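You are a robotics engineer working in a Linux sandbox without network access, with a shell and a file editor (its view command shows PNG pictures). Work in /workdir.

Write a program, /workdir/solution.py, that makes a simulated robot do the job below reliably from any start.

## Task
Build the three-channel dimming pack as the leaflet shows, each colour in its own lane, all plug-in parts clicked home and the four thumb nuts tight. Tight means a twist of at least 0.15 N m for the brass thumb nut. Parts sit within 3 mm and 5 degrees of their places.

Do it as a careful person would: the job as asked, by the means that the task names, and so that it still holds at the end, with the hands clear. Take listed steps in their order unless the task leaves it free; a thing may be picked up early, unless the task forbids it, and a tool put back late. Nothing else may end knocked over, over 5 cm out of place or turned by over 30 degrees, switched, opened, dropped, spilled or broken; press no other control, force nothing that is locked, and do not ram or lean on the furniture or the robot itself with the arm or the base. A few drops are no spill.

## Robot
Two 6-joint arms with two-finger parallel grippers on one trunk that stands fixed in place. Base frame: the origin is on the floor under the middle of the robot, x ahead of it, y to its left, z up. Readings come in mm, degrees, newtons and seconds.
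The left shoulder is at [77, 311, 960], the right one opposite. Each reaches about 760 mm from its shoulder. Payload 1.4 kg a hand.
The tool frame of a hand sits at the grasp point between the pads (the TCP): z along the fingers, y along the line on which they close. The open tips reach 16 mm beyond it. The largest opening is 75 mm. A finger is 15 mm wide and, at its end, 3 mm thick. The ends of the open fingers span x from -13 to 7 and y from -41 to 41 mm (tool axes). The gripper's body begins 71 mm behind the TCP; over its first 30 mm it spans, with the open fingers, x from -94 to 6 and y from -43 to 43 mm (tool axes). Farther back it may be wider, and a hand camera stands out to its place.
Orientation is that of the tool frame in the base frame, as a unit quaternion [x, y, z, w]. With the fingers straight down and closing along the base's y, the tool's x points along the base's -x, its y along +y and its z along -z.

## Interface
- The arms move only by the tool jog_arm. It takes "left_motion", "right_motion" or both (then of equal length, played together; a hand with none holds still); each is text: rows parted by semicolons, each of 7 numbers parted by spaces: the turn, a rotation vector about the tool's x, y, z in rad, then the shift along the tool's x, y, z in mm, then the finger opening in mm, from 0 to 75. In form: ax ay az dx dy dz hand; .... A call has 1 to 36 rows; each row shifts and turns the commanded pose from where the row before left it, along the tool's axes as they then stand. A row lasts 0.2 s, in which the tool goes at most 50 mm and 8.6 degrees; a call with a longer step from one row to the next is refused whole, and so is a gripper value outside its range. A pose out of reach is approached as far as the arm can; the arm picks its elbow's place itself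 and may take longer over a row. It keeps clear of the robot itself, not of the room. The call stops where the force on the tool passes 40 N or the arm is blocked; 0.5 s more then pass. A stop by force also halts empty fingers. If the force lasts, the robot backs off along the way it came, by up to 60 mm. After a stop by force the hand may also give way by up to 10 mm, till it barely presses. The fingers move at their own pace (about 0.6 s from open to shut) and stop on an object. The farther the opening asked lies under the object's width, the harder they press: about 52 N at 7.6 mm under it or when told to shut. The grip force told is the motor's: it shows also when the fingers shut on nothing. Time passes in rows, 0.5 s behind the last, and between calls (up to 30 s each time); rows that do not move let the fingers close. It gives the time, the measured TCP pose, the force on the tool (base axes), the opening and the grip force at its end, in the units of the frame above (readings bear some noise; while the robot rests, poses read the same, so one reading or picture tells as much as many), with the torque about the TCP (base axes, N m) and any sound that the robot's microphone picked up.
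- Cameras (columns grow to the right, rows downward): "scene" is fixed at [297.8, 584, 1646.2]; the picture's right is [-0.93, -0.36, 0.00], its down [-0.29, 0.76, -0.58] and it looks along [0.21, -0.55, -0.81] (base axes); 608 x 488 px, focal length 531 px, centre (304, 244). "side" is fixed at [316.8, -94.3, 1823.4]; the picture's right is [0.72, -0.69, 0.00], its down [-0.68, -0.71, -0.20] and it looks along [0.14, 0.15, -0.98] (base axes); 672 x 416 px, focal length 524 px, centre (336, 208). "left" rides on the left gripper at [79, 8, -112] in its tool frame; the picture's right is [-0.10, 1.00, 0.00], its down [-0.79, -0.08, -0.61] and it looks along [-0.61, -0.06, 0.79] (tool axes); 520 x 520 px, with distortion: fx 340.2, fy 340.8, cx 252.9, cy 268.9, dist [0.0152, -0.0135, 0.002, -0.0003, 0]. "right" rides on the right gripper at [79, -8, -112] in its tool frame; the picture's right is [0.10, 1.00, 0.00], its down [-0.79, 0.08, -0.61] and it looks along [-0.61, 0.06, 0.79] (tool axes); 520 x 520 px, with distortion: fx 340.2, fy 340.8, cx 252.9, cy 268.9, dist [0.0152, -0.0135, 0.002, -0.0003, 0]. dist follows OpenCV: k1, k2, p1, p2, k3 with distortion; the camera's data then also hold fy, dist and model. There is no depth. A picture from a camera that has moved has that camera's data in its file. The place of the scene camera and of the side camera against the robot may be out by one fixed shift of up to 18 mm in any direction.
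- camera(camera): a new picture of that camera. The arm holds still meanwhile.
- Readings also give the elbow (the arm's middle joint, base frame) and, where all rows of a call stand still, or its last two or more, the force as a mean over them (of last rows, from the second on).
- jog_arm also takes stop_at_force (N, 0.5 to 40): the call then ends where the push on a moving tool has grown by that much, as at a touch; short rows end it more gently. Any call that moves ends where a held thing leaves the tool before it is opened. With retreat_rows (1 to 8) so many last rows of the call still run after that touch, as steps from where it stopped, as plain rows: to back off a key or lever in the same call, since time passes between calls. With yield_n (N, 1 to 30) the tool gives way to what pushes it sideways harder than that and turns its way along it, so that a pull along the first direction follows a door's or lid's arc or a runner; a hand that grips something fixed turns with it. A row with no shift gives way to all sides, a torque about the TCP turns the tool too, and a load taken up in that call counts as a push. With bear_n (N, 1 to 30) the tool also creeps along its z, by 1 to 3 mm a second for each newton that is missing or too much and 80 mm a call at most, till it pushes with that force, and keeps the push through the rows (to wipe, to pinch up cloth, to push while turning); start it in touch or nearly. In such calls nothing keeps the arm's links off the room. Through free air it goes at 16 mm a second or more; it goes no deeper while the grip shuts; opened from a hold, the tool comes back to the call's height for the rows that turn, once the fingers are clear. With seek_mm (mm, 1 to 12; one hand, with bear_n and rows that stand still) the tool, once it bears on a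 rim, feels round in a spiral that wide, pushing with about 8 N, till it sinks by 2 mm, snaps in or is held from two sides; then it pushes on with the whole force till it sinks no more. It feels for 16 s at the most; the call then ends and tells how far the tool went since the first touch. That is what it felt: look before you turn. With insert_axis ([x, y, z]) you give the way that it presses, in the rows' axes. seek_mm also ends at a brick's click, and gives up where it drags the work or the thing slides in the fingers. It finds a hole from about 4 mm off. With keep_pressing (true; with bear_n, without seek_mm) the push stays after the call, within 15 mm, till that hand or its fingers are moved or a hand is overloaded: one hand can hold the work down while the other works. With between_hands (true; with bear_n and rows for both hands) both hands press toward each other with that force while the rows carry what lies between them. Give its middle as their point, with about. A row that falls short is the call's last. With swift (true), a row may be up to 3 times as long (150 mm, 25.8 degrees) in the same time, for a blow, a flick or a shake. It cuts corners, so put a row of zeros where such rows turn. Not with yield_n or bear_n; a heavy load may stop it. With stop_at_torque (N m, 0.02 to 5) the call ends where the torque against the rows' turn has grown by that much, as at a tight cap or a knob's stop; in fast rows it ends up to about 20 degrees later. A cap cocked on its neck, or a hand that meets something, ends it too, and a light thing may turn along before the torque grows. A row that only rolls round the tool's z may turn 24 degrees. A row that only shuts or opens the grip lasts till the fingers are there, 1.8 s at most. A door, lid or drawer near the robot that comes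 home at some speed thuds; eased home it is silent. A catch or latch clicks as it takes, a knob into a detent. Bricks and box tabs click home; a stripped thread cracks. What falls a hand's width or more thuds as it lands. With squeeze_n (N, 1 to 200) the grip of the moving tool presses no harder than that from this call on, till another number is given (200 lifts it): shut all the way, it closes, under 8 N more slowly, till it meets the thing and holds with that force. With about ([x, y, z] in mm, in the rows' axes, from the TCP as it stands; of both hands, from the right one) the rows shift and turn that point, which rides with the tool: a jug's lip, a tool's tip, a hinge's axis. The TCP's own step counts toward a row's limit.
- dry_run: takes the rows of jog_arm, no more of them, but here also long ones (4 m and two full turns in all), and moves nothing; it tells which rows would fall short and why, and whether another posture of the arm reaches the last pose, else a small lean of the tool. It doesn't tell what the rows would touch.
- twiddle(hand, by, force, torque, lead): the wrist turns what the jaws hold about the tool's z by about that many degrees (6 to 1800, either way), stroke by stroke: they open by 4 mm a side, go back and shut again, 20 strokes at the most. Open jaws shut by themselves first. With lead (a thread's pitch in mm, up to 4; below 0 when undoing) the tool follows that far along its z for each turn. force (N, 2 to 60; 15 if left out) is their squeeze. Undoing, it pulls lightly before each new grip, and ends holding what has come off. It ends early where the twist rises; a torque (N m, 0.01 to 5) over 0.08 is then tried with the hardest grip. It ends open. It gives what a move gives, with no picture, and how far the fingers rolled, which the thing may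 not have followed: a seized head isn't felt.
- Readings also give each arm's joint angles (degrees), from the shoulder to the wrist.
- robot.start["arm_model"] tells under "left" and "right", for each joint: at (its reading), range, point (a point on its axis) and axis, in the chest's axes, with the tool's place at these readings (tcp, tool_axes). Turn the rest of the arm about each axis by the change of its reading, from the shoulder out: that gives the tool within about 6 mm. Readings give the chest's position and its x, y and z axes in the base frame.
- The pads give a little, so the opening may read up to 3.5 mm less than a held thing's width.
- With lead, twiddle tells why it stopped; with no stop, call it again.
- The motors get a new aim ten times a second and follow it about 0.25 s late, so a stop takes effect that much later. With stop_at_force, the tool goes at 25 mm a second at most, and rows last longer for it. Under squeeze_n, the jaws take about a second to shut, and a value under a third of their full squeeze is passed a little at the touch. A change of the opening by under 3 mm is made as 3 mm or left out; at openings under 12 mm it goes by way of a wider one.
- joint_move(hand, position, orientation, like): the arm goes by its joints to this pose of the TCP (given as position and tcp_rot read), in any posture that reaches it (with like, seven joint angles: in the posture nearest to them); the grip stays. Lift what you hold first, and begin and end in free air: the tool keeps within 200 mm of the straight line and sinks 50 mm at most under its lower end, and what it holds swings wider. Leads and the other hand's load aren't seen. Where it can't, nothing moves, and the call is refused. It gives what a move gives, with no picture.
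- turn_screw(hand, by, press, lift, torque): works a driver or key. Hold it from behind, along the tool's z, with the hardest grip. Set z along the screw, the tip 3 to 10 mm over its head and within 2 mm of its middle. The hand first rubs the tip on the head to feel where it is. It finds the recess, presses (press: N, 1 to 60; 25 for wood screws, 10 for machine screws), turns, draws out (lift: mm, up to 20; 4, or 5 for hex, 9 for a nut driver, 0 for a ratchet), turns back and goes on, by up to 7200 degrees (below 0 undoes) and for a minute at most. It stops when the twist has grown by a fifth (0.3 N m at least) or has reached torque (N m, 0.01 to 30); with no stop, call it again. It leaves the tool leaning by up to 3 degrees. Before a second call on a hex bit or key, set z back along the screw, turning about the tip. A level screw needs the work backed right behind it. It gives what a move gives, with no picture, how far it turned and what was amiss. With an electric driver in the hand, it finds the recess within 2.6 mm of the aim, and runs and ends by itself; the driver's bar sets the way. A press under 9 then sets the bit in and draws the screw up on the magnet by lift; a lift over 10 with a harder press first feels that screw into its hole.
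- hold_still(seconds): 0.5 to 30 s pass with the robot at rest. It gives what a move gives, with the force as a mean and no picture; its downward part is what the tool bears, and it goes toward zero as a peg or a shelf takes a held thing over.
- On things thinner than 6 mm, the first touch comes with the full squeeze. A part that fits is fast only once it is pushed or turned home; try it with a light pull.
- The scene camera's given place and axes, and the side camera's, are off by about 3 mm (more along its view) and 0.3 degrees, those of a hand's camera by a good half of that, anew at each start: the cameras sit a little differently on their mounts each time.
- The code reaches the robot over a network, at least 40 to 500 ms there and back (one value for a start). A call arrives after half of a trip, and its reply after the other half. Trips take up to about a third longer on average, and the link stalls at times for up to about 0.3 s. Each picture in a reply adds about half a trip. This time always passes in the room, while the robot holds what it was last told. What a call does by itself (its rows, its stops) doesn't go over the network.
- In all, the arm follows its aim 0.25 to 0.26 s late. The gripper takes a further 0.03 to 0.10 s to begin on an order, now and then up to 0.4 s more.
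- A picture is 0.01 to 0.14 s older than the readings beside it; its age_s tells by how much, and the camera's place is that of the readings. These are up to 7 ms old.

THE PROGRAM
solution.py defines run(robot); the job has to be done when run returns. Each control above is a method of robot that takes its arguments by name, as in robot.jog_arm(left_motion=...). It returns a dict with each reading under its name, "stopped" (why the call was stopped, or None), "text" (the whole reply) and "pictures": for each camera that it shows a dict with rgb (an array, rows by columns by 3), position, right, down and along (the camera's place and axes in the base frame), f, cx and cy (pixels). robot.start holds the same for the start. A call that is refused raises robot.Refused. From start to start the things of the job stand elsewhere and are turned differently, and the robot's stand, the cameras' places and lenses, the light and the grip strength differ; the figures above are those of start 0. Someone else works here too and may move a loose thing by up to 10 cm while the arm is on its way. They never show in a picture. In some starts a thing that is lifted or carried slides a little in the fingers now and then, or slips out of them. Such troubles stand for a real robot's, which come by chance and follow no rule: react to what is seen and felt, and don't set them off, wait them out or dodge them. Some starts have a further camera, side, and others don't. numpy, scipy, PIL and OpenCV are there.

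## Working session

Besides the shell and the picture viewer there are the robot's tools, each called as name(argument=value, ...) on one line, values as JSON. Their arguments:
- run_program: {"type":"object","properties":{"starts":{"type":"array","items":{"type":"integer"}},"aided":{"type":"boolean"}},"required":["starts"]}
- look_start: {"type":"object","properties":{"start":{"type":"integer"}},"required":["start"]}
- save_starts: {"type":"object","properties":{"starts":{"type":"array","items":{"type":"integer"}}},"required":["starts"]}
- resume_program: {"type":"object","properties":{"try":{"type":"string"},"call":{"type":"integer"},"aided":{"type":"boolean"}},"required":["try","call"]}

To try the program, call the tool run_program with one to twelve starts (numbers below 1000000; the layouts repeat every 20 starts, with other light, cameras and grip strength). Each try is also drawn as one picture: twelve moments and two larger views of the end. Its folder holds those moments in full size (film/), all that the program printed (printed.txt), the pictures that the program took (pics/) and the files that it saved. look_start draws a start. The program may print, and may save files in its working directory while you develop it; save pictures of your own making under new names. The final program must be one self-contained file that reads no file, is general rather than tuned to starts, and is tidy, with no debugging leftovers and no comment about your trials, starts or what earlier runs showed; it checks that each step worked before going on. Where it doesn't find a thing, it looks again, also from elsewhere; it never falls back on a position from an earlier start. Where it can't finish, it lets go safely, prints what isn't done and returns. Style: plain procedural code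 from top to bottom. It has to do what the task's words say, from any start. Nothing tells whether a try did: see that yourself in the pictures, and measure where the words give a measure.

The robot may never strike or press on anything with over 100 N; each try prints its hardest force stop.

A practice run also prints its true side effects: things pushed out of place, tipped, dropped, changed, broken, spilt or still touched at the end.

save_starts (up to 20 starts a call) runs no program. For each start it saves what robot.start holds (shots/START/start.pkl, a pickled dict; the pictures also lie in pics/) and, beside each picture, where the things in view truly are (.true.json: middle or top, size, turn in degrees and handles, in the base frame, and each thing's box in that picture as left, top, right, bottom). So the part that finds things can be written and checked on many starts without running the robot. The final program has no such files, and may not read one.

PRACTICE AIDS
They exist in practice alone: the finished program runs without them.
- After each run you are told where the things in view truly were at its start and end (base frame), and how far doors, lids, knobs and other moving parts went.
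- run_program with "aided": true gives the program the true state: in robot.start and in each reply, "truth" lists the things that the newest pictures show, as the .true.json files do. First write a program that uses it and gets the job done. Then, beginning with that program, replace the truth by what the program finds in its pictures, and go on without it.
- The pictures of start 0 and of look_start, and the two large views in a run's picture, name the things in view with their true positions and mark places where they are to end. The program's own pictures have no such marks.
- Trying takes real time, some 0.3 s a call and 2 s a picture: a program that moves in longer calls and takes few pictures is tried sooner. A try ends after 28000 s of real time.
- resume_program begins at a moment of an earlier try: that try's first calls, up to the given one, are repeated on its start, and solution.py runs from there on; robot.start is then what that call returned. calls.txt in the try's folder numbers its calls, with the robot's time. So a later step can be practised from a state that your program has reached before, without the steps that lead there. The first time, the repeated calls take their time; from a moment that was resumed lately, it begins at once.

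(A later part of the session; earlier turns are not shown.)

```bash
cd /workdir; cat src/10_head.py src/20_arm.py src/30_motion.py
```

```text
"""Builds the three-channel dimming pack.

The hand cameras do the measuring. Sightings of the fixed case calibrate each arm, shape models fitted to the
pictures give the pose of every part, and a small search finds grasps (with regrasps on the mat where a part lies
the wrong way). Lengths are in mm and angles in radians; poses are 4 x 4 matrices in the base frame.
"""
import itertools
import math

import cv2
import numpy as np
from scipy.optimize import least_squares
from scipy.spatial import ConvexHull
from scipy.spatial.transform import Rotation

DEG = math.pi / 180
UP = np.array([0., 0., 1.])
DOWN = np.diag([-1., 1., -1.])
HANDS = ('left', 'right')

state = {}


class Trouble(Exception):
    """A step did not go as planned."""


# ---------------------------------------------------------------------------------------------------- geometry

def about(axis, angle):
    """Rotation about a coordinate axis (0, 1 or 2); the angle may be an array."""
    i, j = (axis + 1) % 3, (axis + 2) % 3
    turn = np.zeros(np.shape(angle) + (3, 3))
    turn[..., axis, axis] = 1
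    turn[..., i, i] = turn[..., j, j] = np.cos(angle)
    turn[..., j, i] = np.sin(angle)
    turn[..., i, j] = -np.sin(angle)
    return turn


def rotation(vector):
    return Rotation.from_rotvec(np.array(vector, float)).as_matrix()


def rotation_vector(turn):
    return Rotation.from_matrix(turn).as_rotvec()


def frame(position=(0, 0, 0), turn=np.eye(3)):
    position = np.asarray(position, float)
    pose = np.zeros(np.broadcast_shapes(position.shape[:-1], turn.shape[:-2]) + (4, 4))
    pose[..., :3, :3], pose[..., :3, 3], pose[..., 3, 3] = turn, position, 1
    return pose


def inverse(pose):
    back = np.swapaxes(pose[..., :3, :3], -1, -2)
    return frame(-(back @ pose[..., :3, 3:])[..., 0], back)


def carry(pose, points):
    """Points given in a frame, seen from outside it."""
    return np.asarray(points, float) @ np.swapaxes(pose[..., :3, :3], -1, -2) + pose[..., None, :3, 3]


def nudged(pose, step):
    """The pose shifted by step[:3] and turned about its own origin by step[3:], both in outer axes."""
    step = np.asarray(step, float)
    return frame(pose[..., :3, 3] + step[..., :3], rotation(step[..., 3:]) @ pose[..., :3, :3])


def step_between(start, end):
    """The step for which nudged(start, step) is end."""
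    turn = rotation_vector(end[..., :3, :3] @ np.swapaxes(start[..., :3, :3], -1, -2))
    return np.concatenate([end[..., :3, 3] - start[..., :3, 3], turn], -1)


def raised(pose, height):
    return frame(pose[..., :3, 3] + np.multiply.outer(height, UP), pose[..., :3, :3])


def apart(first, second):
    """The distance between the origins of two poses."""
    return np.linalg.norm(first[..., :3, 3] - second[..., :3, 3], axis=-1)


def unit(vector):
    return vector / np.maximum(np.linalg.norm(vector, axis=-1, keepdims=True), 1e-9)


def spread(shift, turn):
    """Covariance of a step, from its deviations in mm and degrees."""
    return np.diag(np.r_[np.ones(3) * shift, np.ones(3) * turn * DEG] ** 2)


def tool_turn(yaw, tilt):
    """Fingers down, then leaned forward (camera low) by tilt and turned about the vertical by yaw."""
    return about(2, yaw) @ about(1, -tilt) @ DOWN


# ---------------------------------------------------------------------------------------------------- arm model

SHOULDER = {'left': np.array([60., 300., 960.]), 'right': np.array([60., -300., 960.])}
SHOULDER_OFFSET, UPPER_ARM, FOREARM, WRIST_LINK = 20., 264., np.array([245., 0., 60.]), 74.
WRIST_TO_TCP = np.array([44., 0., 166.3])
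JOINT_LOW = np.array([-139, -82, -61, -173, -83, -111.8]) * DEG
JOINT_HIGH = np.array([139, 112, 80, -6.6, 83, 111.8]) * DEG
STIFFNESS = np.array([80., 80., 80., 10., 10., 10.]) * 1000
FRICTION = np.array([.28, .45, .3, .3, .3, .35]) * DEG
BACKLASH = .13 * DEG
LINK_WEIGHTS = np.array([12., 9., 4.5, 4., 7.])
BAR_CORNER = np.array([170., 440., 866.])
HAND_BALLS = np.array([[0, 24, 8, 8], [0, -24, 8, 8], [-44, 0, -83, 66], [81, 0, -119, 16], [-44, 0, -166, 67]], float)


def arm_chain(hand, joints):
    """Tool pose, a point on each joint axis, and the axes. At zero the upper arm stands and the fingers hang."""
    swing = about(2, joints[..., 0])
    upper, fore, wrist = (swing @ about(1, joints[..., 1:k].sum(-1)) for k in (2, 3, 4))
    bent = wrist @ about(0, joints[..., 4])
    turn = bent @ about(2, joints[..., 5]) @ DOWN
    shoulder = SHOULDER[hand] + SHOULDER_OFFSET * swing[..., 0]
    elbow = shoulder + UPPER_ARM * upper[..., 2]
    knuckle = elbow + fore @ FOREARM
    centre = knuckle - WRIST_LINK * wrist[..., 2]
    points = np.stack([SHOULDER[hand] + 0 * shoulder, shoulder, elbow, knuckle, centre, centre], -2)
    axes = np.stack([swing[..., 2], swing[..., 1], swing[..., 1], swing[..., 1], wrist[..., 0], bent[..., 2]], -2)
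    return frame(centre + turn @ WRIST_TO_TCP, turn), points, axes


def arm_pose(hand, joints):
    return arm_chain(hand, joints)[0]


def arm_joints(hand, pose, least_bend=1.):
    """Joints for a tool pose. A pose beyond reach is drawn in towards the shoulder, at its own height."""
    centre = pose[..., :3, 3] - pose[..., :3, :3] @ WRIST_TO_TCP - SHOULDER[hand]
    swing = np.arctan2(centre[..., 1], centre[..., 0])
    rest = about(2, -swing) @ pose[..., :3, :3] @ DOWN
    pitch = np.arctan2(rest[..., 0, 2], rest[..., 2, 2])
    out = np.hypot(centre[..., 0], centre[..., 1]) - SHOULDER_OFFSET + WRIST_LINK * np.sin(pitch)
    up = centre[..., 2] + WRIST_LINK * np.cos(pitch)
    length, crook = np.linalg.norm(FOREARM), math.atan2(FOREARM[0], FOREARM[2])
    cosine = (out ** 2 + up ** 2 - UPPER_ARM ** 2 - length ** 2) / (2 * UPPER_ARM * length)
    bend = np.arccos(np.clip(cosine, -1, math.cos(least_bend * DEG)))
    along, across = UPPER_ARM + length * np.cos(bend), length * np.sin(bend)
    lean = np.arccos(np.clip(up / np.hypot(along, across), -1, 1)) - np.arctan2(across, along)
    bank, roll = -np.arcsin(np.clip(rest[..., 1, 2], -1, 1)), np.arctan2(rest[..., 1, 0], rest[..., 1, 1])
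    return np.stack([swing, lean, bend - crook, pitch - lean - bend + crook, bank, roll], -1)


def arm_jacobian(hand, joints, point=None):
    """Step of a point on the tool (the TCP by default) for each radian of each joint."""
    pose, points, axes = arm_chain(hand, joints)
    point = pose[:3, 3] if point is None else point
    return np.vstack([np.cross(axes, point - points).T, axes.T])


def gravity_torques(hand, joints):
    pose, points, axes = arm_chain(hand, joints)
    gripper = carry(pose, [[-44, 0, -90]])
    masses = np.concatenate([(points[..., 1:4, :] + points[..., 2:5, :]) / 2, points[..., 5:, :], gripper], -2)
    borne = (np.arange(5) >= np.arange(6)[:, None] - 1) * LINK_WEIGHTS
    levers = borne @ masses - borne.sum(1)[:, None] * points
    return (np.cross(levers, -UP) * axes).sum(-1) / 1000


def joint_errors(hand, joints, terms=None):
    """How far the joints truly lie from their readings: an offset and a sag under gravity."""
    terms = state[hand]['terms'] if terms is None else terms
    return terms[:6] + terms[6:12] * gravity_torques(hand, joints)


def camera_mount(hand, terms=None):
    terms = state[hand]['terms'] if terms is None else terms
    return nudged(state[hand]['mount'], terms[12:18])


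def true_pose(hand, joints, terms=None):
    terms = state[hand]['terms'] if terms is None else terms
    return frame(terms[18:]) @ arm_pose(hand, joints + joint_errors(hand, joints, terms))


def readings_for(hand, pose):
    """The joint readings at which the tool truly has this pose."""
    joints = arm_joints(hand, frame(-state[hand]['terms'][18:]) @ pose, 18.)
    return np.clip(joints - joint_errors(hand, joints - joint_errors(hand, joints)), JOINT_LOW, JOINT_HIGH)


def body_room(hand, joints):
    """How far the hand stays from the bar that carries the arms, from its own shoulder and from its upper arm."""
    pose, points, _ = arm_chain(hand, joints)
    balls, shoulder = carry(pose, HAND_BALLS[:, :3]), points[..., 1:2, :]
    upper = points[..., 2:3, :] - shoulder
    beyond = np.stack([balls[..., 0], np.abs(balls[..., 1]), balls[..., 2]], -1) - BAR_CORNER
    bar = np.linalg.norm(np.maximum(beyond, 0), axis=-1) + np.minimum(beyond.max(-1), 0)
    base = np.linalg.norm(balls - SHOULDER[hand] + 40 * UP, axis=-1) - 92
    share = np.clip(((balls - shoulder) * upper).sum(-1, keepdims=True) / UPPER_ARM ** 2, 0, 1)
    arm = np.linalg.norm(balls - shoulder - share * upper, axis=-1) - 50
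    return (np.minimum(np.minimum(bar, base), arm) - HAND_BALLS[:, 3]).min(-1)


def joint_slack(hand, pose):
    """The least room, in degrees, that any joint has left at a pose; negative where it can't be reached.

    Room to the robot's own body counts as well. Each setback allows a closer pass; the arm keeps clear by itself.
    """
    true = arm_joints(hand, frame(-state[hand]['terms'][18:]) @ pose)
    read = true - joint_errors(hand, true)
    slack = np.minimum(np.minimum(read - JOINT_LOW, JOINT_HIGH - read).min(-1), true[..., 2] - JOINT_LOW[2] - 3 * DEG)
    return np.minimum(slack / DEG, body_room(hand, read) / 3 + min(state['setbacks'], 4))


# ---------------------------------------------------------------------------------------------------- moving

def reading(hand, name):
    return state['reply'][f'{hand}_{name}']


def read_pose(hand):
    return frame(reading(hand, 'position'), Rotation.from_quat(reading(hand, 'tcp_rot')).as_matrix())


def read_joints(hand):
    """The joints as read, but for the first: it bears no weight, so its link trails the motor by the backlash."""
    return np.r_[state[hand]['swing'], arm_joints(hand, read_pose(hand))[1:]]


def take_reply(reply):
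    state['reply'] = reply
    state['sounds'] += reply['text'].partition('heard:')[2]
    for hand in HANDS:
        motor = arm_joints(hand, read_pose(hand))[0]
        state[hand]['swing'] = np.clip(state[hand].get('swing', motor), motor - BACKLASH, motor + BACKLASH)


def tool_pose(hand):
    return true_pose(hand, read_joints(hand))


def play(hand, aims, gaps=None, **options):
    """Commands one joint aim a row. Tells whether the rows ran through."""
    arm = state[hand]
    gaps = [arm['gap']] * len(aims) if gaps is None else gaps
    poses = arm_pose(hand, np.vstack([arm['aim'], np.clip(aims, JOINT_LOW, JOINT_HIGH)]))
    steps = inverse(poses[:-1]) @ poses[1:]
    rows = [' '.join(f'{value:.5f}' for value in (*rotation_vector(step[:3, :3]), *step[:3, 3], gap))
            for step, gap in zip(steps, gaps)]
    for first in range(0, len(rows), 36):
        take_reply(state['robot'].jog_arm(**{hand + '_motion': '; '.join(rows[first:first + 36])}, **options))
        if state['reply']['stopped']:
            arm.update(aim=np.clip(read_joints(hand), JOINT_LOW, JOINT_HIGH), gap=gaps[first], anchored=False)
            return False
        arm['anchored'] &= 'out of reach' not in state['reply']['text']
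    arm.update(aim=arm_joints(hand, poses[-1]), gap=gaps[-1])
    return True


def paced(hand, corners, pace=1.):
    """Rows through joint aims, eased in and out, at a share of the top speed."""
    corners = np.clip(corners, JOINT_LOW, JOINT_HIGH)
    fine = np.vstack([np.linspace(a, b, 12, endpoint=False) for a, b in zip(corners, corners[1:])] + [corners[-1]])
    poses = arm_pose(hand, fine)
    steps = step_between(poses[:-1], poses[1:])
    effort = np.maximum(np.linalg.norm(steps[:, :3], axis=1) / 46, np.linalg.norm(steps[:, 3:], axis=1) / (8 * DEG))
    clock = np.r_[0, np.cumsum(effort / pace + 1e-9)]
    speeds = np.ones(math.ceil(clock[-1] + 1))
    speeds[[0, -1]] = .5
    marks = np.cumsum(speeds) / speeds.sum() * clock[-1]
    return np.column_stack([np.interp(marks, clock, column) for column in fine.T])


def straight(hand, start, end):
    """Joint readings along a straight line of the tool."""
    step = step_between(start, end)
    count = math.ceil(max(np.linalg.norm(step[:3]) / 12, np.linalg.norm(step[3:]) / (4 * DEG), 1))
    return readings_for(hand, nudged(start, np.linspace(0, 1, count + 1)[1:, None] * step))


def follow(hand, corners, pace=1., gap=None, learn=.4):
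    """Takes the arm through joint readings, aiming past them by its friction and by the droop that it has learned."""
    arm = state[hand]
    corners = np.vstack([read_joints(hand), corners])
    drag, aims = arm['aim'] - corners[0] - arm['droop'], [arm['aim']]
    for before, after in zip(corners, corners[1:]):
        share = np.minimum(np.abs(after - before) / (.15 * DEG), 1)
        drag = (1 - share) * np.clip(drag, -FRICTION, FRICTION) + share * FRICTION * np.sign(after - before)
        aims.append(after + arm['droop'] + drag)
    rows = paced(hand, aims, pace)
    if not play(hand, rows, None if gap is None else [gap] * len(rows)):
        raise Trouble(f'the {hand} arm was stopped: {state["reply"]["stopped"]}')
    miss = corners[-1] - read_joints(hand)
    if np.abs(miss).max() > 8 * DEG:
        arm.update(aim=np.clip(read_joints(hand), JOINT_LOW, JOINT_HIGH), anchored=False)
        raise Trouble(f'the {hand} arm fell short of its goal')
    arm['droop'] = np.clip(arm['droop'] + learn * np.clip(miss, -DEG, DEG), -2 * DEG, 2 * DEG)


def anchor(hand):
    """Makes the commanded pose known, in free air."""
    #D log('    anchor',hand,state[hand]['droop']/DEG)
    joints = np.clip(read_joints(hand), JOINT_LOW + DEG, JOINT_HIGH - DEG)
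    pose = arm_pose(hand, joints)
    side = 1 if hand == 'left' else -1
    like = np.insert(joints / DEG * [-side, 1, 1, 1, side, side] + [0, 0, 90, 90, 90, 0], 2, 0)
    take_reply(state['robot'].joint_move(hand=hand, position=pose[:3, 3].tolist(), like=like.tolist(),
                                         orientation=Rotation.from_matrix(pose[:3, :3]).as_quat().tolist()))
    state[hand].update(aim=joints, droop=np.zeros(6), anchored=True)


def set_gap(hand, gap, **options):
    """Moves the fingers and gives the opening that they reach."""
    play(hand, [state[hand]['aim']], [float(np.clip(gap, 0, 75))], **options)
    return reading(hand, 'finger_gap')
```

```bash
cd /workdir; cat src/70_grasp.py src/90_job.py
```

```text
# ---------------------------------------------------------------------------------------------------- choosing grasps

PINCH = np.array([-1., 0., 8.])
PAD = np.array([[x, 0, z] for x in np.arange(-7.5, 6, 1.5) for z in np.arange(-9, 14, 1.5)])
HALF_TURN = frame(turn=about(2, np.array([0, math.pi])))
OPENING, APPROACH, NO = 9., 26., -1e3


def grasps_of(name):
    """Tool poses in a part's frame, with the widths gripped, a merit, and a family that tells axis and angle."""
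    if ('grasps', name) not in state:
        size, is_round, found = KINDS[name]['size'], KINDS[name]['round'], []
        for axis in (1,) if is_round else (1, 0):
            half = np.array([3.5 if is_round else size[1 - axis] / 2, size[2] / 2])
            offsets = [(u, 0, v) for u in np.arange(-6, 7, 2) for v in np.arange(-4, 5) * max(half[1] / 4, 2)]
            angles = np.repeat(np.arange(-180, 180, 4), len(offsets))
            poses = frame(np.tile(offsets, (90, 1)), tool_turn(0., angles * DEG)) @ frame(-PINCH)
            pads = carry(poses, PAD)[..., ::2]
            touch = (np.abs(pads) < half - .7).all(-1)
            share = touch.sum(1) * 1.5 ** 2 / min(170, 4 * (half - .7).prod())
            middle = (pads * touch[..., None]).sum(1) / np.maximum(touch.sum(1), 1)[:, None]
            merit = 2 * np.minimum(share, 1) - np.abs(middle) @ [.1, .03] - .4 * (size[axis] < 15)
            keep = share > .36
            found.append((frame(turn=about(2, (1 - axis) * math.pi / 2)) @ poses[keep], np.full(keep.sum(), size[axis]),
                          merit[keep], angles[keep] + 1000 * axis))
        state['grasps', name] = dict(zip(('poses', 'widths', 'merits', 'families'), map(np.concatenate, zip(*found))))
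    return state['grasps', name]


def symmetries(name):
    return frame(turn=about(2, np.arange(0, 360, 12) * DEG)) if KINDS[name]['round'] else HALF_TURN


def room_at(poses, gaps, tops):
    """Clearance of the open hand at each pose, over a height map or else over level ground at height 0."""
    room = np.zeros(len(poses))
    for gap in np.unique(gaps):
        points = hand_points(gap)
        for chunk in np.array_split(np.flatnonzero(gaps == gap), 1 + len(poses) // 2000):
            if tops is None:
                room[chunk] = (poses[chunk, 2, :3] @ points.T).min(1) + poses[chunk, 2, 3]
            else:
                room[chunk] = clearance(tops, poses[chunk], points)
    return room


def ease(hand, poses, gaps, tops, wanted=True):
    """How well the hand can take each pose: about 0 at best, NO where it can't. With no hand, reach isn't checked."""
    scores, gaps = np.full(poses.shape[:-2], NO), np.broadcast_to(gaps, poses.shape[:-2])
    able = (poses[..., 2, 2] < -.55) & (np.abs(poses[..., 2, 1]) < .8) & wanted
    slack = np.full(able.sum(), 99.)
    if hand:
        slack = np.minimum(joint_slack(hand, poses[able]), joint_slack(hand, raised(poses[able], APPROACH)))
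    able[able], slack = slack > 2, slack[slack > 2]
    room = room_at(poses[able], gaps[able], tops)
    merit = -np.maximum(1 - slack / 12, 0) ** 2 - np.maximum(1 - room / 4, 0) - .8 * (1 + poses[able][:, 2, 2])
    scores[able] = np.where(room > 1.2, merit, NO)
    return scores


def ease_at_seat(hand, poses, gaps, tops, wanted):
    """The same where a part is fitted: there the camera should look from above, and the arm should be short."""
    tilt = np.arcsin(-poses[..., 2, 0].clip(-1, 1)) / DEG
    reach = np.linalg.norm(poses[..., :2, 3] - SHOULDER[hand][:2], axis=-1)
    drawback = np.maximum((tilt - 12) / 20, 0) ** 2 + np.maximum((reach - 400) / 160, 0) ** 2
    return ease(hand, poses, gaps, tops, wanted) - drawback


def best_of_families(scores, families, count):
    """Indices of the best feasible grasps, one of each family, spread over the families."""
    order = np.argsort(-scores)
    order = order[scores[order] > NO / 2]
    order = order[np.sort(np.unique(families[order], return_index=True)[1])]
    if len(order) > count:
        order = order[np.sort(np.unique(families[order] // 16, return_index=True)[1])]
    return order[:count]


def grounded(name, turn):
    """The part with that turn, its lowest point at height 0."""
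    return raised(frame(turn=turn), -(turn[..., 2, :] @ KINDS[name]['shape']['corners'].T).min(-1))


def setting_down(name, rest):
    """For each grasp: how well it sets the part down in a resting pose, and the tool's pose for that.

    Where the hand can't lean far enough, the part is let go a little tipped and falls the rest of the way.
    """
    grasps = grasps_of(name)
    axes = (rest @ grasps['poses'])[:, :3, 1]
    tips = np.array([0, 3, -3, 6, -6, 9, -9, 12, -12, 15, -15])[:, None] * DEG
    turns = rotation((tips[..., None] * axes).reshape(-1, 3)).reshape(len(tips), -1, 3, 3) @ rest[:3, :3]
    tools = raised(grounded(name, turns), .6) @ grasps['poses']
    scores = ease(None, tools, grasps['widths'] + OPENING, None, np.abs(axes[:, 2]) < .1) - (tips / (11 * DEG)) ** 2
    return scores.max(0), np.take_along_axis(tools, scores.argmax(0)[None, :, None, None], 0)[0]


def free_places(part):
    """Frames on the mat, turned every way, with nothing close by."""
    spots = np.array([[x, y, -MAT_DROP] for x in np.arange(-170, 90, 26) for y in np.arange(-350, 350, 28)])
    spots = frame(carry(state['station'], spots))
    tops = height_map(obstacles([part]) + state['reserved'], 4)
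    spots = spots[clearance(tops, spots, np.vstack([circle(radius, 1, count=16) for radius in (0, 14, 28)])) > 0]
    return (spots[:, None] @ frame(turn=about(2, np.arange(0, 360, 20) * DEG))).reshape(-1, 4, 4)


def plan_staging(part, now, rest, wanted, tops):
    """The best way to set the part down, in a resting pose, where a wanted grasp can take it up again."""
    grasps, places = grasps_of(part['kind']), free_places(part)
    gaps = grasps['widths'] + OPENING
    setting, tools = setting_down(part['kind'], rest)
    takes, puts = np.full(len(places), NO), []
    for hand in HANDS:
        for turned in rest @ HALF_TURN:
            poses = turned @ grasps['poses']
            scores = wanted[hand] + grasps['merits'] + ease(None, poses, gaps, None, wanted[hand] > NO / 2)
            for k in best_of_families(scores, grasps['families'], 5):
                takes = np.maximum(takes, scores[k] + ease(hand, places @ poses[k], gaps[k], tops, takes < scores[k]))
    for hand in HANDS:
        scores = now[hand].max(0) + grasps['merits'] + setting
        for k in best_of_families(scores, grasps['families'], 6):
            total = scores[k] + takes + ease(hand, places @ tools[k], gaps[k], tops, takes > NO / 2)
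            total -= apart(places, part['pose']) / 1500
            puts.append((total.max(), hand, k, places[total.argmax()]))
    score, hand, k, place = max(puts, key=lambda put: put[0], default=(NO,) * 4)
    if score < NO / 2:
        return None
    turned = symmetries(part['kind'])[now[hand][:, k].argmax()]
    return dict(score=score, hand=hand, turned=turned, grasp=grasps['poses'][k], width=grasps['widths'][k],
                release=place @ tools[k] @ inverse(grasps['poses'][k]), rest=place @ rest)


def sight_blocked(hand, poses, tops):
    """Whether something comes near the line from each grasp point to the camera of the hand that hovers over it."""
    eyes = (raised(poses, APPROACH - 15) @ camera_mount(hand))[..., :3, 3]
    sight = np.moveaxis(np.linspace(poses[..., :3, 3], eyes, 32)[4:], 0, -2)
    return clearance(tops, np.eye(4), sight) < 0


def ways_to_take(name, pose, tops):
    """For each hand: how well each grasp takes the part up, for each of its symmetries.

    After a setback the scores are shuffled a little, so that another way gets its turn.
    """
    grasps, ways = grasps_of(name), {}
    poses = pose @ symmetries(name)[:, None] @ grasps['poses']
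    whims = .3 * min(state['setbacks'], 3) * np.random.default_rng(state['setbacks']).normal(size=(2, 80))
    for hand, whim in zip(HANDS, whims):
        ways[hand] = ease(hand, poses, grasps['widths'] + OPENING, tops) + whim[(grasps['families'] + 180) // 20]
        able = ways[hand] > NO / 2
        ways[hand][able] -= 1.5 * sight_blocked(hand, poses[able], tops)
    return ways


def plan_on_side(part, now, tops):
    """A way to lay the part on a side from which it can be stood upright."""
    name = part['kind']
    uprighting = dict.fromkeys(HANDS, setting_down(name, grounded(name, np.eye(3)))[0])
    plans = [plan_staging(part, now, grounded(name, about(axis, side * math.pi / 2)), uprighting, tops)
             for axis in ((1,) if KINDS[name]['round'] else (0, 1)) for side in (-1, 1)]
    return max(filter(None, plans), key=lambda plan: plan['score'], default=None)


def plan_aside(part):
    """A way to move a part to a free place, upright if that can be had.

    Where no grasp fits, the part is taken farther from the robot than its middle, or askew so that the closing
    fingers turn or right it.
    """
    name, tops = part['kind'], height_map(obstacles([part]))
    steep = grasps_of(name)['poses'][:, 2, 2] < -.99
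    lies = [part['pose']] + ([] if part['resting'] else [levelled(name, part['pose'])])
    twists = (0,) if KINDS[name]['round'] else (0, 15, -15, 30, -30, 45, -45)
    turns = [nudged(lie, [0, 0, 0, 0, 0, twist * DEG]) for lie in lies for twist in twists]
    ways = [(shift + np.linalg.norm(step_between(part['pose'], turned)) * KINDS[name]['size'].max(), shift, turned)
            for shift in (0, 3, 6, 9) for turned in turns]
    for askew, shift, turned in sorted(ways, key=lambda way: way[0] + way[1]):
        now = ways_to_take(name, frame([shift, 0, 0]) @ turned, tops)
        if max(scores.max() for scores in now.values()) < NO / 2:
            continue
        plan = (plan_staging(part, now, grounded(name, np.eye(3)), dict.fromkeys(HANDS, np.where(steep, 0, NO)), tops)
                or plan_on_side(part, now, tops)
                or plan_staging(part, now, grounded(name, turned[:3, :3]), dict.fromkeys(HANDS, 0. * steep), tops))
        if plan:
            held = turned @ plan['turned']
            return dict(plan, turned=inverse(part['pose']) @ held, grasp=frame(shift * held[0, :3]) @ plan['grasp'],
                        askew=round(askew, 1))


def plan_putting_away(hand):
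    """A way to be rid of the held part: on a free place close by, or else where it came from."""
    part = state[hand]['held']
    if part['kind'] in KINDS:
        lie = grounded(part['kind'], levelled(part['kind'], part['pose'])[:3, :3])
        rests, tops = free_places(part) @ lie, height_map(obstacles())
        for height in (.6, 4, 8):
            tools = raised(rests, height) @ inverse(part['grip'])
            scores = ease(hand, tools, part['gap'] + OPENING, tops) - apart(rests, tool_pose(hand)) / 500
            if scores.max(initial=NO) > NO / 2:
                return dict(hand=hand, release=raised(rests[scores.argmax()], height), rest=rests[scores.argmax()])
    return dict(hand=hand, release=part['pose'], rest=part['pose'])


def plan_move(part, seat):
    """How to bring a part to its seat, or a step nearer to it: a plan with a release pose is such a step."""
    name, grasps = part['kind'], grasps_of(part['kind'])
    turns, tops = symmetries(name)[:, None], height_map(obstacles([part]))
    now = ways_to_take(name, part['pose'], tops)
    on_axis = (np.abs(grasps['families'] - 1008) <= 12) & (np.abs(carry(grasps['poses'], [PINCH])[:, 0, 0]) < 1)
    margin = (2, 3.5)[state['setbacks'] % 2] * (name in SOCKETS)
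    seated, wanted = seat @ turns @ grasps['poses'], on_axis | (name != 'nut')
    there = {hand: ease_at_seat(hand, seated, grasps['widths'] + 5, tops + margin, wanted) for hand in HANDS}
    if name == 'nut':
        there = {hand: scores + np.minimum((scores > NO / 2).sum(0) - 13, 0) / 5 for hand, scores in there.items()}
    totals = {hand: now[hand].max(0) + there[hand].max(0) + grasps['merits'] for hand in HANDS}
    hand = max(HANDS, key=lambda hand: totals[hand].max())
    k = totals[hand].argmax()
    direct = dict(score=totals[hand][k], hand=hand, turned=turns[now[hand][:, k].argmax(), 0], grasp=grasps['poses'][k],
                  width=grasps['widths'][k], seat=seat @ turns[there[hand][:, k].argmax(), 0])
    ideal = max((there[hand] + grasps['merits']).max() for hand in HANDS)
    if direct['score'] > -1.5 and there[hand][:, k].max() + grasps['merits'][k] > ideal - .9:
        return direct
    plan = plan_staging(part, now, grounded(name, np.eye(3)), {hand: there[hand].max(0) for hand in HANDS}, tops)
    if direct['score'] > -1.5 and not (plan and plan['score'] > 1 and not part.get('staged')):
        return direct
    plan = plan or plan_on_side(part, now, tops)
    return direct if direct['score'] > NO / 2 and (not plan or part.get('staged', 0) > 3) else plan


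# ---------------------------------------------------------------------------------------------------- the job

TIME_LIMIT = 10000.


def move_aside(part):
    """Moves a part to a free place. Tells whether anything has changed."""
    known = part.get('examined')
    part = look_closely(part)
    plan = part and plan_aside(part)
    #D log('aside',plan and (plan['hand'],plan['width'],'%.1f'%plan['score'],tiltyaw(part['pose']@plan['turned']@plan['grasp']),tiltyaw(plan['release']@plan['grasp']),carry(inverse(state['station']),[plan['rest'][:3,3]])[0]))
    if plan:
        pick(part, plan)
        set_down(plan)
    return bool(plan) or not known


def neighbours(part, within):
    """Loose parts that lie close to a part, the nearest first."""
    distances = [(np.linalg.norm((other['pose'] - part['pose'])[:2, 3]), k) for k, other in enumerate(state['parts'])
                 if other is not part and other['kind'] != 'plate' and not other.get('fitted')]
    return [state['parts'][k] for distance, k in sorted(distances) if distance < within]


def covering(part):
    return [other for other in neighbours(part, 26) if other['pose'][2, 3] > part['pose'][2, 3] + 8]


def fetch(name, colour, seat):
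    """Takes up a part in a grip with which it can be fitted, after regrasps if need be. Gives the plan for that."""
    for _ in range(9):
        if not loose(parts_of(name, colour)) or len(state['parts']) < state['counted']:
            search()
        goal = state['case'] @ seat
        choices = sorted(loose(parts_of(name, colour)), key=lambda part: (
            part.get('blocked', 0), bool(covering(part)), not part.get('staged'), apart(part['pose'], goal)))
        if not choices:
            raise Trouble(f'no {colour} {name} was found')
        part = look_closely(choices[0])
        if not part or part['kind'] != name or any(move_aside(other) for other in covering(part)):
            continue
        plan = plan_move(part, goal)
        #D log('plan',brief(part),plan and (plan['hand'],float(plan['width']),'%.1f'%plan['score'],tiltyaw(part['pose']@plan['turned']@plan['grasp']),tiltyaw(plan.get('seat',plan.get('release'))@plan['grasp']),'seat' in plan))
        if not plan:
            part['blocked'] = part.get('blocked', 0) + 1
            crowd = [part, *neighbours(part, 75)]
            if not any(move_aside(other) for other in (crowd if part['blocked'] == 1 else reversed(crowd))):
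                part['examined'] = False
                break
            continue
        pick(part, plan)
        if 'seat' in plan:
            return plan
        set_down(plan)
    raise Trouble(f'no {colour} {name} could be taken up')


def fit_part(name, colour, seat):
    if name == 'plate' and not fitted_at(seat):
        fit_plate()
    elif not fitted_at(seat):
        (start_nut if name == 'nut' else plug_in)(fetch(name, colour, seat))
    if name == 'nut' and not fitted_at(seat).get('tight'):
        run_down(fitted_at(seat), seat)


def leaflet():
    """The parts in the leaflet's order, each with its colour and its seat on the case."""
    lanes, top = list(zip(LANES, LANE_COLOURS)), RIM + 3
    alike = {'outlet': 'white', 'fuse': 'yellow'}
    modules = [(name, alike.get(name, colour), frame([x, y, KINDS[name]['size'][2] / 2]))
               for name, (x, *_) in SOCKETS.items() for y, colour in lanes]
    nuts = [('nut', 'yellow', frame([x, y, top + 8.5])) for x, y in STUDS]
    lenses = [('lens', colour, frame([SOCKETS['fuse'][0], y, top + 4])) for y, colour in lanes]
    knobs = [('knob', colour, frame([SOCKETS['dimmer'][0], y, top + 10])) for y, colour in lanes]
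    return [*modules, ('plate', 'black', PLATE_SEAT), *nuts, *lenses, *knobs]


def free_hands():
    """Puts down what a hand still holds, opens the fingers and lifts the hands clear."""
    for hand in HANDS:
        part = state[hand].get('held')
        if part and abs(reading(hand, 'finger_gap') - part['gap']) < 3:
            set_down(plan_putting_away(hand))
        state[hand].pop('held', None)
        set_gap(hand, reading(hand, 'finger_gap') + OPENING, squeeze_n=FULL_GRIP)
        rise(hand)


def withdraw():
    free_hands()
    for hand in HANDS:
        park(hand)


def persist(step, *arguments):
    """Carries out a step and tells whether it worked. After trouble it frees the hands and tries again."""
    for state['setbacks'] in range(7 if step is withdraw or state['reply']['clock'] < TIME_LIMIT else 0):
        try:
            if state['setbacks']:
                free_hands()
            if state['setbacks'] and state['counted'] and step is not withdraw:
                refind_case()
            step(*arguments)
            return True
        except (Trouble, ValueError, state['robot'].Refused) as trouble:
            print(f'Setback: {trouble}')
            #D log('TROUBLE',trouble); checkpoint('trouble')
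    return False


def run(robot):
    begin(robot)
    steps = leaflet()
    if persist(locate_case) and all(persist(calibrate, hand) for hand in HANDS) and persist(search):
        persist(draw_case_near)
        state['reserved'] = []
        while steps and persist(fit_part, *steps[0]):
            steps.pop(0)
        if not steps and not persist(put_case_back):
            print('Not done: sliding the pack back to where the case stood')
    if not persist(withdraw):
        print('Not done: moving the hands clear')
    print('Not done: ' + ', '.join(f'{colour} {name}' for name, colour, _ in steps) if steps else 'The pack is built.')
```

```bash
cd /workdir; cat src/80_plug.py src/84_plate.py src/86_nuts.py
```

```text
# ---------------------------------------------------------------------------------------------------- plugging in

MOUTHS = dict(outlet=6.8, fuse=6.8, dimmer=6.8, lens=POST, knob=15.)
ASIDE = 4.2


def snapped():
    return 'snap' in state['sounds'] or 'click' in state['sounds']


def rock(hand, point, force):
    """Bears down lightly and twists to and fro, so that a part finds its way past the chamfers."""
    joints, start = read_joints(hand), state[hand]['aim']
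    push = deflection(hand, -UP, point)
    twist = np.linalg.solve(arm_jacobian(hand, joints, point), np.r_[0, 0, 0, 0, 0, DEG])
    loads = [(.3, 0), (.6, 0), (1, 1.5), (1, 3), (1, 0), (1, -3), (1, -1.5), (1, 2), (1, -1), (1, 0), (.5, 0)]
    play(hand, [start + share * force * push + angle * twist for share, angle in loads])


def press(hand, point, force):
    """Pushes straight down at a point and eases off again. Tells whether something has snapped home."""
    arm, push = state[hand], deflection(hand, -UP, point)
    rest = read_joints(hand) + arm['droop']
    full = rest + force * push
    play(hand, np.vstack([paced(hand, [arm['aim'], full], .6), full, paced(hand, [full, rest + 2 * push], .8)]))
    #D log('    press %.0f'%force,'J2 %.1f'%(force*push[1]/DEG),state['sounds'].strip())
    return snapped()


def press_home(hand, point, again):
    """Presses harder and harder, as far as the arm can keep it up; when it is done again, briefly beyond that."""
    most = min(38., 11.3 * DEG / abs(deflection(hand, -UP, point)[1]))
    return any(press(hand, point, share * most) for share in ((1, 1.2, 1.4) if again else (.6, .8, 1)))


def relax(hand):
    """Takes the load off the arm, so that it stays where it is when the fingers open."""
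    play(hand, paced(hand, [state[hand]['aim'], read_joints(hand) + state[hand]['droop']], .4))


def gauge_grip(hand, excess):
    """Corrects the held part's depth in the picture, which one view hardly tells, when it seems too high by so much."""
    part, tool = state[hand]['held'], tool_pose(hand)
    shift = along_sight(tool @ camera_mount(hand), tool @ part['grip'], -np.clip(excess, -7, 7))
    part['grip'] = inverse(tool) @ frame(shift) @ tool @ part['grip']
    return shift


def grip_higher(hand, grasp):
    """Takes a seated part higher up, as planned or more, in case the fingers come to rest before it is home."""
    part = state[hand]['held']
    relax(hand)
    pose = tool_pose(hand) @ part['grip']
    higher = raised(tool_pose(hand), max(2.5, (pose @ grasp - tool_pose(hand))[2, 3]))
    set_gap(hand, part['gap'] + 7)
    settle(hand, higher, .4)
    set_gap(hand, 0.)
    part['grip'] = inverse(tool_pose(hand)) @ pose
    #D log('  HIGHER',step_between(higher,tool_pose(hand))/U6)


def touch_mouth(hand, seat, seen, bias):
    """Sets the held part on the mouth of its seat, a little aside, to feel how deep it lies in the grip."""
    part = state[hand]['held']
    mouth = MOUTHS[part['kind']]
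    sides = raised(seen, mouth) @ inverse(part['grip']) @ frame([[0, -ASIDE, 0], [0, ASIDE, 0]])
    side = sides[clearance(height_map(obstacles(), 4), sides, hand_points(part['gap'])).argmax()]
    come_down(hand, raised(side, 3.5), bias, 11.)
    off = sight_seat(hand, seat)[1]
    #D log('  TOUCH',part['kind'],off/U6,'excess %.1f'%(off[2]-mouth),'tool over aim %.1f'%(tool_pose(hand)[2,3]-side[2,3]))
    if abs(off[:3] @ side[:3, 1]) > 2.3:
        gauge_grip(hand, off[2] - mouth)


def plug_in(plan):
    """Lowers the held part into its seat, feeling round for it if need be, and presses it until it snaps home."""
    hand, seat = plan['hand'], inverse(state['case']) @ plan['seat']
    part = state[hand]['held']
    mouth, presses = MOUTHS[part['kind']], 0
    seen, bias = line_up(hand, seat, mouth + 3.5)
    state['sounds'] = ''
    touch_mouth(hand, seat, seen, bias)
    for attempt, aim in enumerate([np.zeros(3)] * 3 + [*circle(1.2, 0, count=7)[[0, 3, 6, 2, 5, 1, 4]]]):
        if snapped() or presses == 2:
            break
        goal = frame(aim) @ raised(seen, mouth + 3.5) @ inverse(part['grip'])
        if not state[hand]['anchored']:
            travel(hand, raised(goal, RUN_UP))
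        come_down(hand, goal, bias, 9.)
        rock(hand, seen[:3, 3], 5.)
        if not snapped():
            seen, off = sight_seat(hand, seat)
            #D log('  LANDED',part['kind'],off/U6,'aim',aim[:2],'tips %.1f'%(carry(inverse(part['grip']),hand_points(part['gap']))[:,2].min()+KINDS[part['kind']]['size'][2]/2))
            if off[2] > mouth + .7:
                off[:3] += gauge_grip(hand, off[2] - mouth)
            if off[2] < mouth - 1.2 or part['kind'] in SOCKETS and attempt % 4 == 3:
                if not press_home(hand, seen[:3, 3], presses > 0) and not presses and off[2] < mouth - 1.2:
                    grip_higher(hand, plan['grasp'])
                presses += 1
            bias[:2] -= .6 * np.clip(off[:2] - aim[:2], -3, 3)
    if not snapped():
        raise Trouble(f'the {part["kind"]} did not go home')
    #D log('  HOME',part['kind'],step_between(seen,look(hand)['tool']@part['grip'])/U6)
    relax(hand)
    part['fitted'] = True
    let_go(hand, state['case'] @ seat, 7)


# ---------------------------------------------------------------------------------------------------- the face plate

HANDLE_SPAN, HANDLE_BAR = 68., 25.


def plate_grasp(plate, goal, riders=()):
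    """The best grasp across both handles that takes the plate, and the parts that ride along, to a goal."""
    tilts = np.arange(-20, 46, 3) * DEG
    grasps = frame([4, 0, HANDLE_BAR - 2], tool_turn(0., tilts)) @ frame(-PINCH)
    now, then = height_map(obstacles(), 1), height_map(obstacles([plate, *riders]) + [(PLATE['solids'], goal)], 1)
    scores = {hand: ease(hand, plate['pose'] @ grasps, 75., now) + ease(hand, goal @ grasps, 75., then)
              for hand in HANDS}
    hand = max(HANDS, key=lambda hand: scores[hand].max())
    if scores[hand].max() < NO / 2:
        raise Trouble('the plate is out of reach')
    return dict(hand=hand, turned=np.eye(4), grasp=grasps[scores[hand].argmax()], width=HANDLE_SPAN)


def stir(hand, point, off, radius):
    """Bears down lightly and circles, with a twist to and fro, so that pegs that are a step off find their holes."""
    joints, arm = read_joints(hand), state[hand]
    rest = joints + arm['droop'] + deflection(hand, -3 * UP, point)
    phase = np.arange(1, 33) * 2 * math.pi / 9
    swell = radius * np.sin(np.arange(1, 33) * math.pi / 32) ** .7
    circling = np.column_stack([np.cos(phase), np.sin(phase), np.zeros((32, 3)), np.sin(phase * 1.62) * .3 * DEG])
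    steps = swell[:, None] * circling - off * [1, 1, 0, .7, .7, .7]
    rows = rest + np.linalg.solve(arm_jacobian(hand, joints, point), steps.T).T
    play(hand, np.vstack([(arm['aim'] + rows[0]) / 2, rows]))


def fit_plate():
    """Lowers the plate over the dimmers' shafts and the studs."""
    if not parts_of('plate'):
        search()
    if not parts_of('plate'):
        raise Trouble('the plate was not found')
    plate = parts_of('plate')[0]
    plan = plate_grasp(plate, state['case'] @ PLATE_SEAT)
    hand = plan['hand']
    take_turn(hand)
    travel(hand, raised(state['case'] @ PLATE_SEAT @ plan['grasp'], 25.), 75.)
    see_case(look(hand))
    pick(plate, plan)
    seen, bias = line_up(hand, PLATE_SEAT, 24.)
    come_down(hand, raised(seen, 24.) @ inverse(plate['grip']), bias, 20.)
    for radius in (3, 3, 5, 5, 7, 7, 9, 9, 11):
        off = step_between(seen, tool_pose(hand) @ plate['grip'])
        #D log('  PLATE',off/U6,reading(hand,'wrist_force')); look(hand)
        if off[2] < 2.5:
            break
        stir(hand, seen[:3, 3], off, radius)
    else:
        raise Trouble('the plate did not go down')
    press(hand, seen[:3, 3], 8.)
    relax(hand)
    #D log('  PLATE END',step_between(seen, tool_pose(hand) @ plate['grip'])/U6)
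    plate['fitted'] = True
    let_go(hand, state['case'] @ PLATE_SEAT, 9)
    see_case(look(hand))


# ---------------------------------------------------------------------------------------------------- the thumb nuts

THREAD, FREE_TURNS, MOST_TURNS, PINCH_OVER_NUT, NUT_OPENING = 6.1, 5.8, 13., 3., 36.
YAW_STEP, STROKE_STEPS, SHORT_STEPS = 5 * DEG, 30, 12
RUNNING, TIGHT = .14, .35


def turned_round(pose, point, angles):
    """The pose, turned about the vertical through a point."""
    return frame(point, about(2, angles)) @ frame(-point) @ pose


def longest_stroke(hand, pose, point):
    """Tool poses through the best clockwise stroke that the arm can make by turning a pose round a point."""
    poses = turned_round(pose, point, -np.arange(72 + STROKE_STEPS) * YAW_STEP)
    able = np.minimum(joint_slack(hand, poses), joint_slack(hand, raised(poses, APPROACH))) > 4
    crooks = np.minimum(arm_joints(hand, poses)[:, 2], 0)
    runs = [(j - i + 4 * crooks[i:j].min(), i, j)
            for i in range(72) for j in range(i + 7, i + STROKE_STEPS + 2) if able[i:j].all()]
    _, first, last = max(runs, default=(0, 0, 0))
    return poses[first:last]


def nut_stroke(hand, point):
    """The stroke round a nut on its stud. Far from the shoulder a leaning tool gets farther round."""
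    grasps = frame(point + PINCH_OVER_NUT * UP, tool_turn(0., np.array([0, 7, 14, 21]) * DEG)) @ frame(-PINCH)
    return max((longest_stroke(hand, grasp, point) for grasp in grasps), key=len)


def sweep(hand, poses, gap, load=0., **options):
    """Sets the fingers, then takes the tool briskly through poses, bearing down by a load."""
    joints = readings_for(hand, poses)
    drag = FRICTION * np.clip(np.gradient(joints, axis=0) / (.1 * DEG), -1, 1)
    aims = joints + state[hand]['droop'] + drag + deflection(hand, -load * UP, poses[0, :3, 3])
    rows = np.vstack([state[hand]['aim'], paced(hand, np.vstack([state[hand]['aim'], aims]), 1.7)])
    return play(hand, rows, [gap] * len(rows), swift=True, **options)


def holds(hand):
    """Pulls lightly at what the fingers grip, and tells from the rise and the resistance whether it stays down."""
    start = tool_pose(hand)
    aim = readings_for(hand, raised(start, 11.)) + state[hand]['droop']
    play(hand, [*paced(hand, [state[hand]['aim'], aim], .3), aim])
    give = (tool_pose(hand) - start)[2, 3] + reading(hand, 'wrist_force')[2] / 4
    #D log('  PULL',step_between(start,tool_pose(hand))/U6,reading(hand,'wrist_force'),reading(hand,'finger_gap'))
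    relax(hand)
    return give < 2


def start_nut(plan):
    """Sets the held nut on its stud and gives it its first turn."""
    hand = plan['hand']
    nut = state[hand]['held']
    stroke = longest_stroke(hand, plan['seat'] @ inverse(nut['grip']), plan['seat'][:3, 3])
    if not len(stroke):
        raise Trouble('the nut cannot be turned with this grip')
    seat, angles = inverse(state['case']) @ stroke[0] @ nut['grip'], -np.arange(len(stroke)) * YAW_STEP
    seen, bias = line_up(hand, seat, THREAD + 4.5)
    for aim in [np.zeros(3)] * 4 + [*circle(1.3, 0, count=7)[[0, 3, 6, 2, 5, 1, 4]]]:
        goal = frame(aim) @ raised(seen, THREAD + 4.5) @ inverse(nut['grip'])
        if not state[hand]['anchored']:
            travel(hand, raised(goal, RUN_UP))
        come_down(hand, goal, bias, 10.)
        rock(hand, seen[:3, 3], 3.)
        seen, off = sight_seat(hand, seat)
        #D log('  NUT LANDED',off/U6,'stroke',len(stroke),'aim',aim[:2])
        off[:3] += gauge_grip(hand, off[2] - THREAD - .3)
        bias[:2] -= .6 * np.clip(off[:2] - aim[:2], -3, 3)
        #D log('    gauged',off[:3])
        if np.linalg.norm(off[:2]) > 2 + np.linalg.norm(aim):
            continue
        poses = turned_round(tool_pose(hand), (tool_pose(hand) @ nut['grip'])[:3, 3], angles)
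        sweep(hand, poses, 0., 3.)
        if holds(hand):
            del state[hand]['held'], nut['grip']
            nut.update(pose=state['case'] @ seat, fitted=True, hand=hand, turns=-angles[-1] / (2 * math.pi))
            state['parts'].append(nut)
            return set_gap(hand, NUT_OPENING)
        sweep(hand, raised(poses[::-1], 12.), 0.)
    raise Trouble('the nut could not be set on its stud')


def tighten(hand, point):
    """Twists a nut with the full grip, little by little. Tells whether it has become tight.

    The torque read includes about 0.1 N m of the wrist's own friction, and is noisy.
    """
    arm, torques = state[hand], [0., 0.]
    set_gap(hand, 0., squeeze_n=FULL_GRIP)
    while len(torques) < 20 and np.mean(torques[-3:]) < TIGHT:
        ahead = readings_for(hand, turned_round(tool_pose(hand), point, -1.5 * DEG))
        drag = FRICTION * np.sign(ahead - read_joints(hand))
        aim = ahead + arm['droop'] + drag + deflection(hand, -3 * UP, point, -1400 * TIGHT * UP)
        play(hand, [(arm['aim'] + aim) / 2, aim, aim])
        #D log('    twist',reading(hand,'torque'),'J6 %.1f'%(read_joints(hand)[5]/DEG))
        torques.append(reading(hand, 'torque')[2])
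        if torques[-1] < RUNNING:
            return False
    relax(hand)
    return np.mean(torques[-3:]) >= TIGHT


def run_down(nut, seat):
    """Turns a started nut down stroke by stroke, and then tight.

    Long strokes with a light grip do the free turns. Near the seat each stroke is short and follows a try to tighten.
    """
    hand, seen, bias = nut['hand'], state['case'] @ seat, np.zeros(3)
    stroke = frame(-seen[:3, 3]) @ nut_stroke(hand, seen[:3, 3])
    steps = len(stroke) - 1
    if steps < 1:
        raise Trouble('the nut is out of reach')
    for count in itertools.takewhile(lambda _: nut['turns'] < MOST_TURNS, itertools.count()):
        poses = frame(seen[:3, 3] + max(THREAD - 3 - nut['turns'], 0) * UP) @ stroke
        away = step_between(tool_pose(hand), poses[steps])
        if not state[hand]['anchored'] or np.linalg.norm(away[:3]) > 15 or np.linalg.norm(away[3:]) > 15 * DEG:
            take_turn(hand)
            travel(hand, poses[steps], NUT_OPENING)
        if not sweep(hand, frame(bias) @ poses[steps::-1], NUT_OPENING):
            raise Trouble('the hand could not turn round the nut')
        bias = np.clip(bias + .5 * step_between(tool_pose(hand), poses[0])[:3], -5, 5)
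        if count % 3 == 0:
            seen = see_case(look(hand)) @ seat
            #D v=look(hand); q=refit(v,nut,raised(seen,max(THREAD-nut['turns'],0)),spread((.7,.7,2),1)); log('  nut turns %.2f'%nut['turns'],q is not None and step_between(seen,q)[:3])
        left = round((FREE_TURNS - nut['turns']) * 2 * math.pi / YAW_STEP)
        if left < 6 and tighten(hand, seen[:3, 3]):
            nut['tight'] = True
            set_gap(hand, NUT_OPENING)
            return rise(hand)
        steps = min(max(left, SHORT_STEPS), len(stroke) - 1)
        if not sweep(hand, poses[:steps + 1], 0., 2., squeeze_n=LIGHT_GRIP):
            set_gap(hand, NUT_OPENING)
            nut['turns'] = max(nut['turns'], FREE_TURNS)
        elif reading(hand, 'finger_gap') < KINDS['nut']['size'][0] / 2:
            break
        #D log('    end',step_between(tool_pose(hand),poses[steps])[:3],reading(hand,'torque'),reading(hand,'finger_gap'))
        nut['turns'] += steps * YAW_STEP / (2 * math.pi)
    forget(nut)
    raise Trouble('the nut did not get tight')
```

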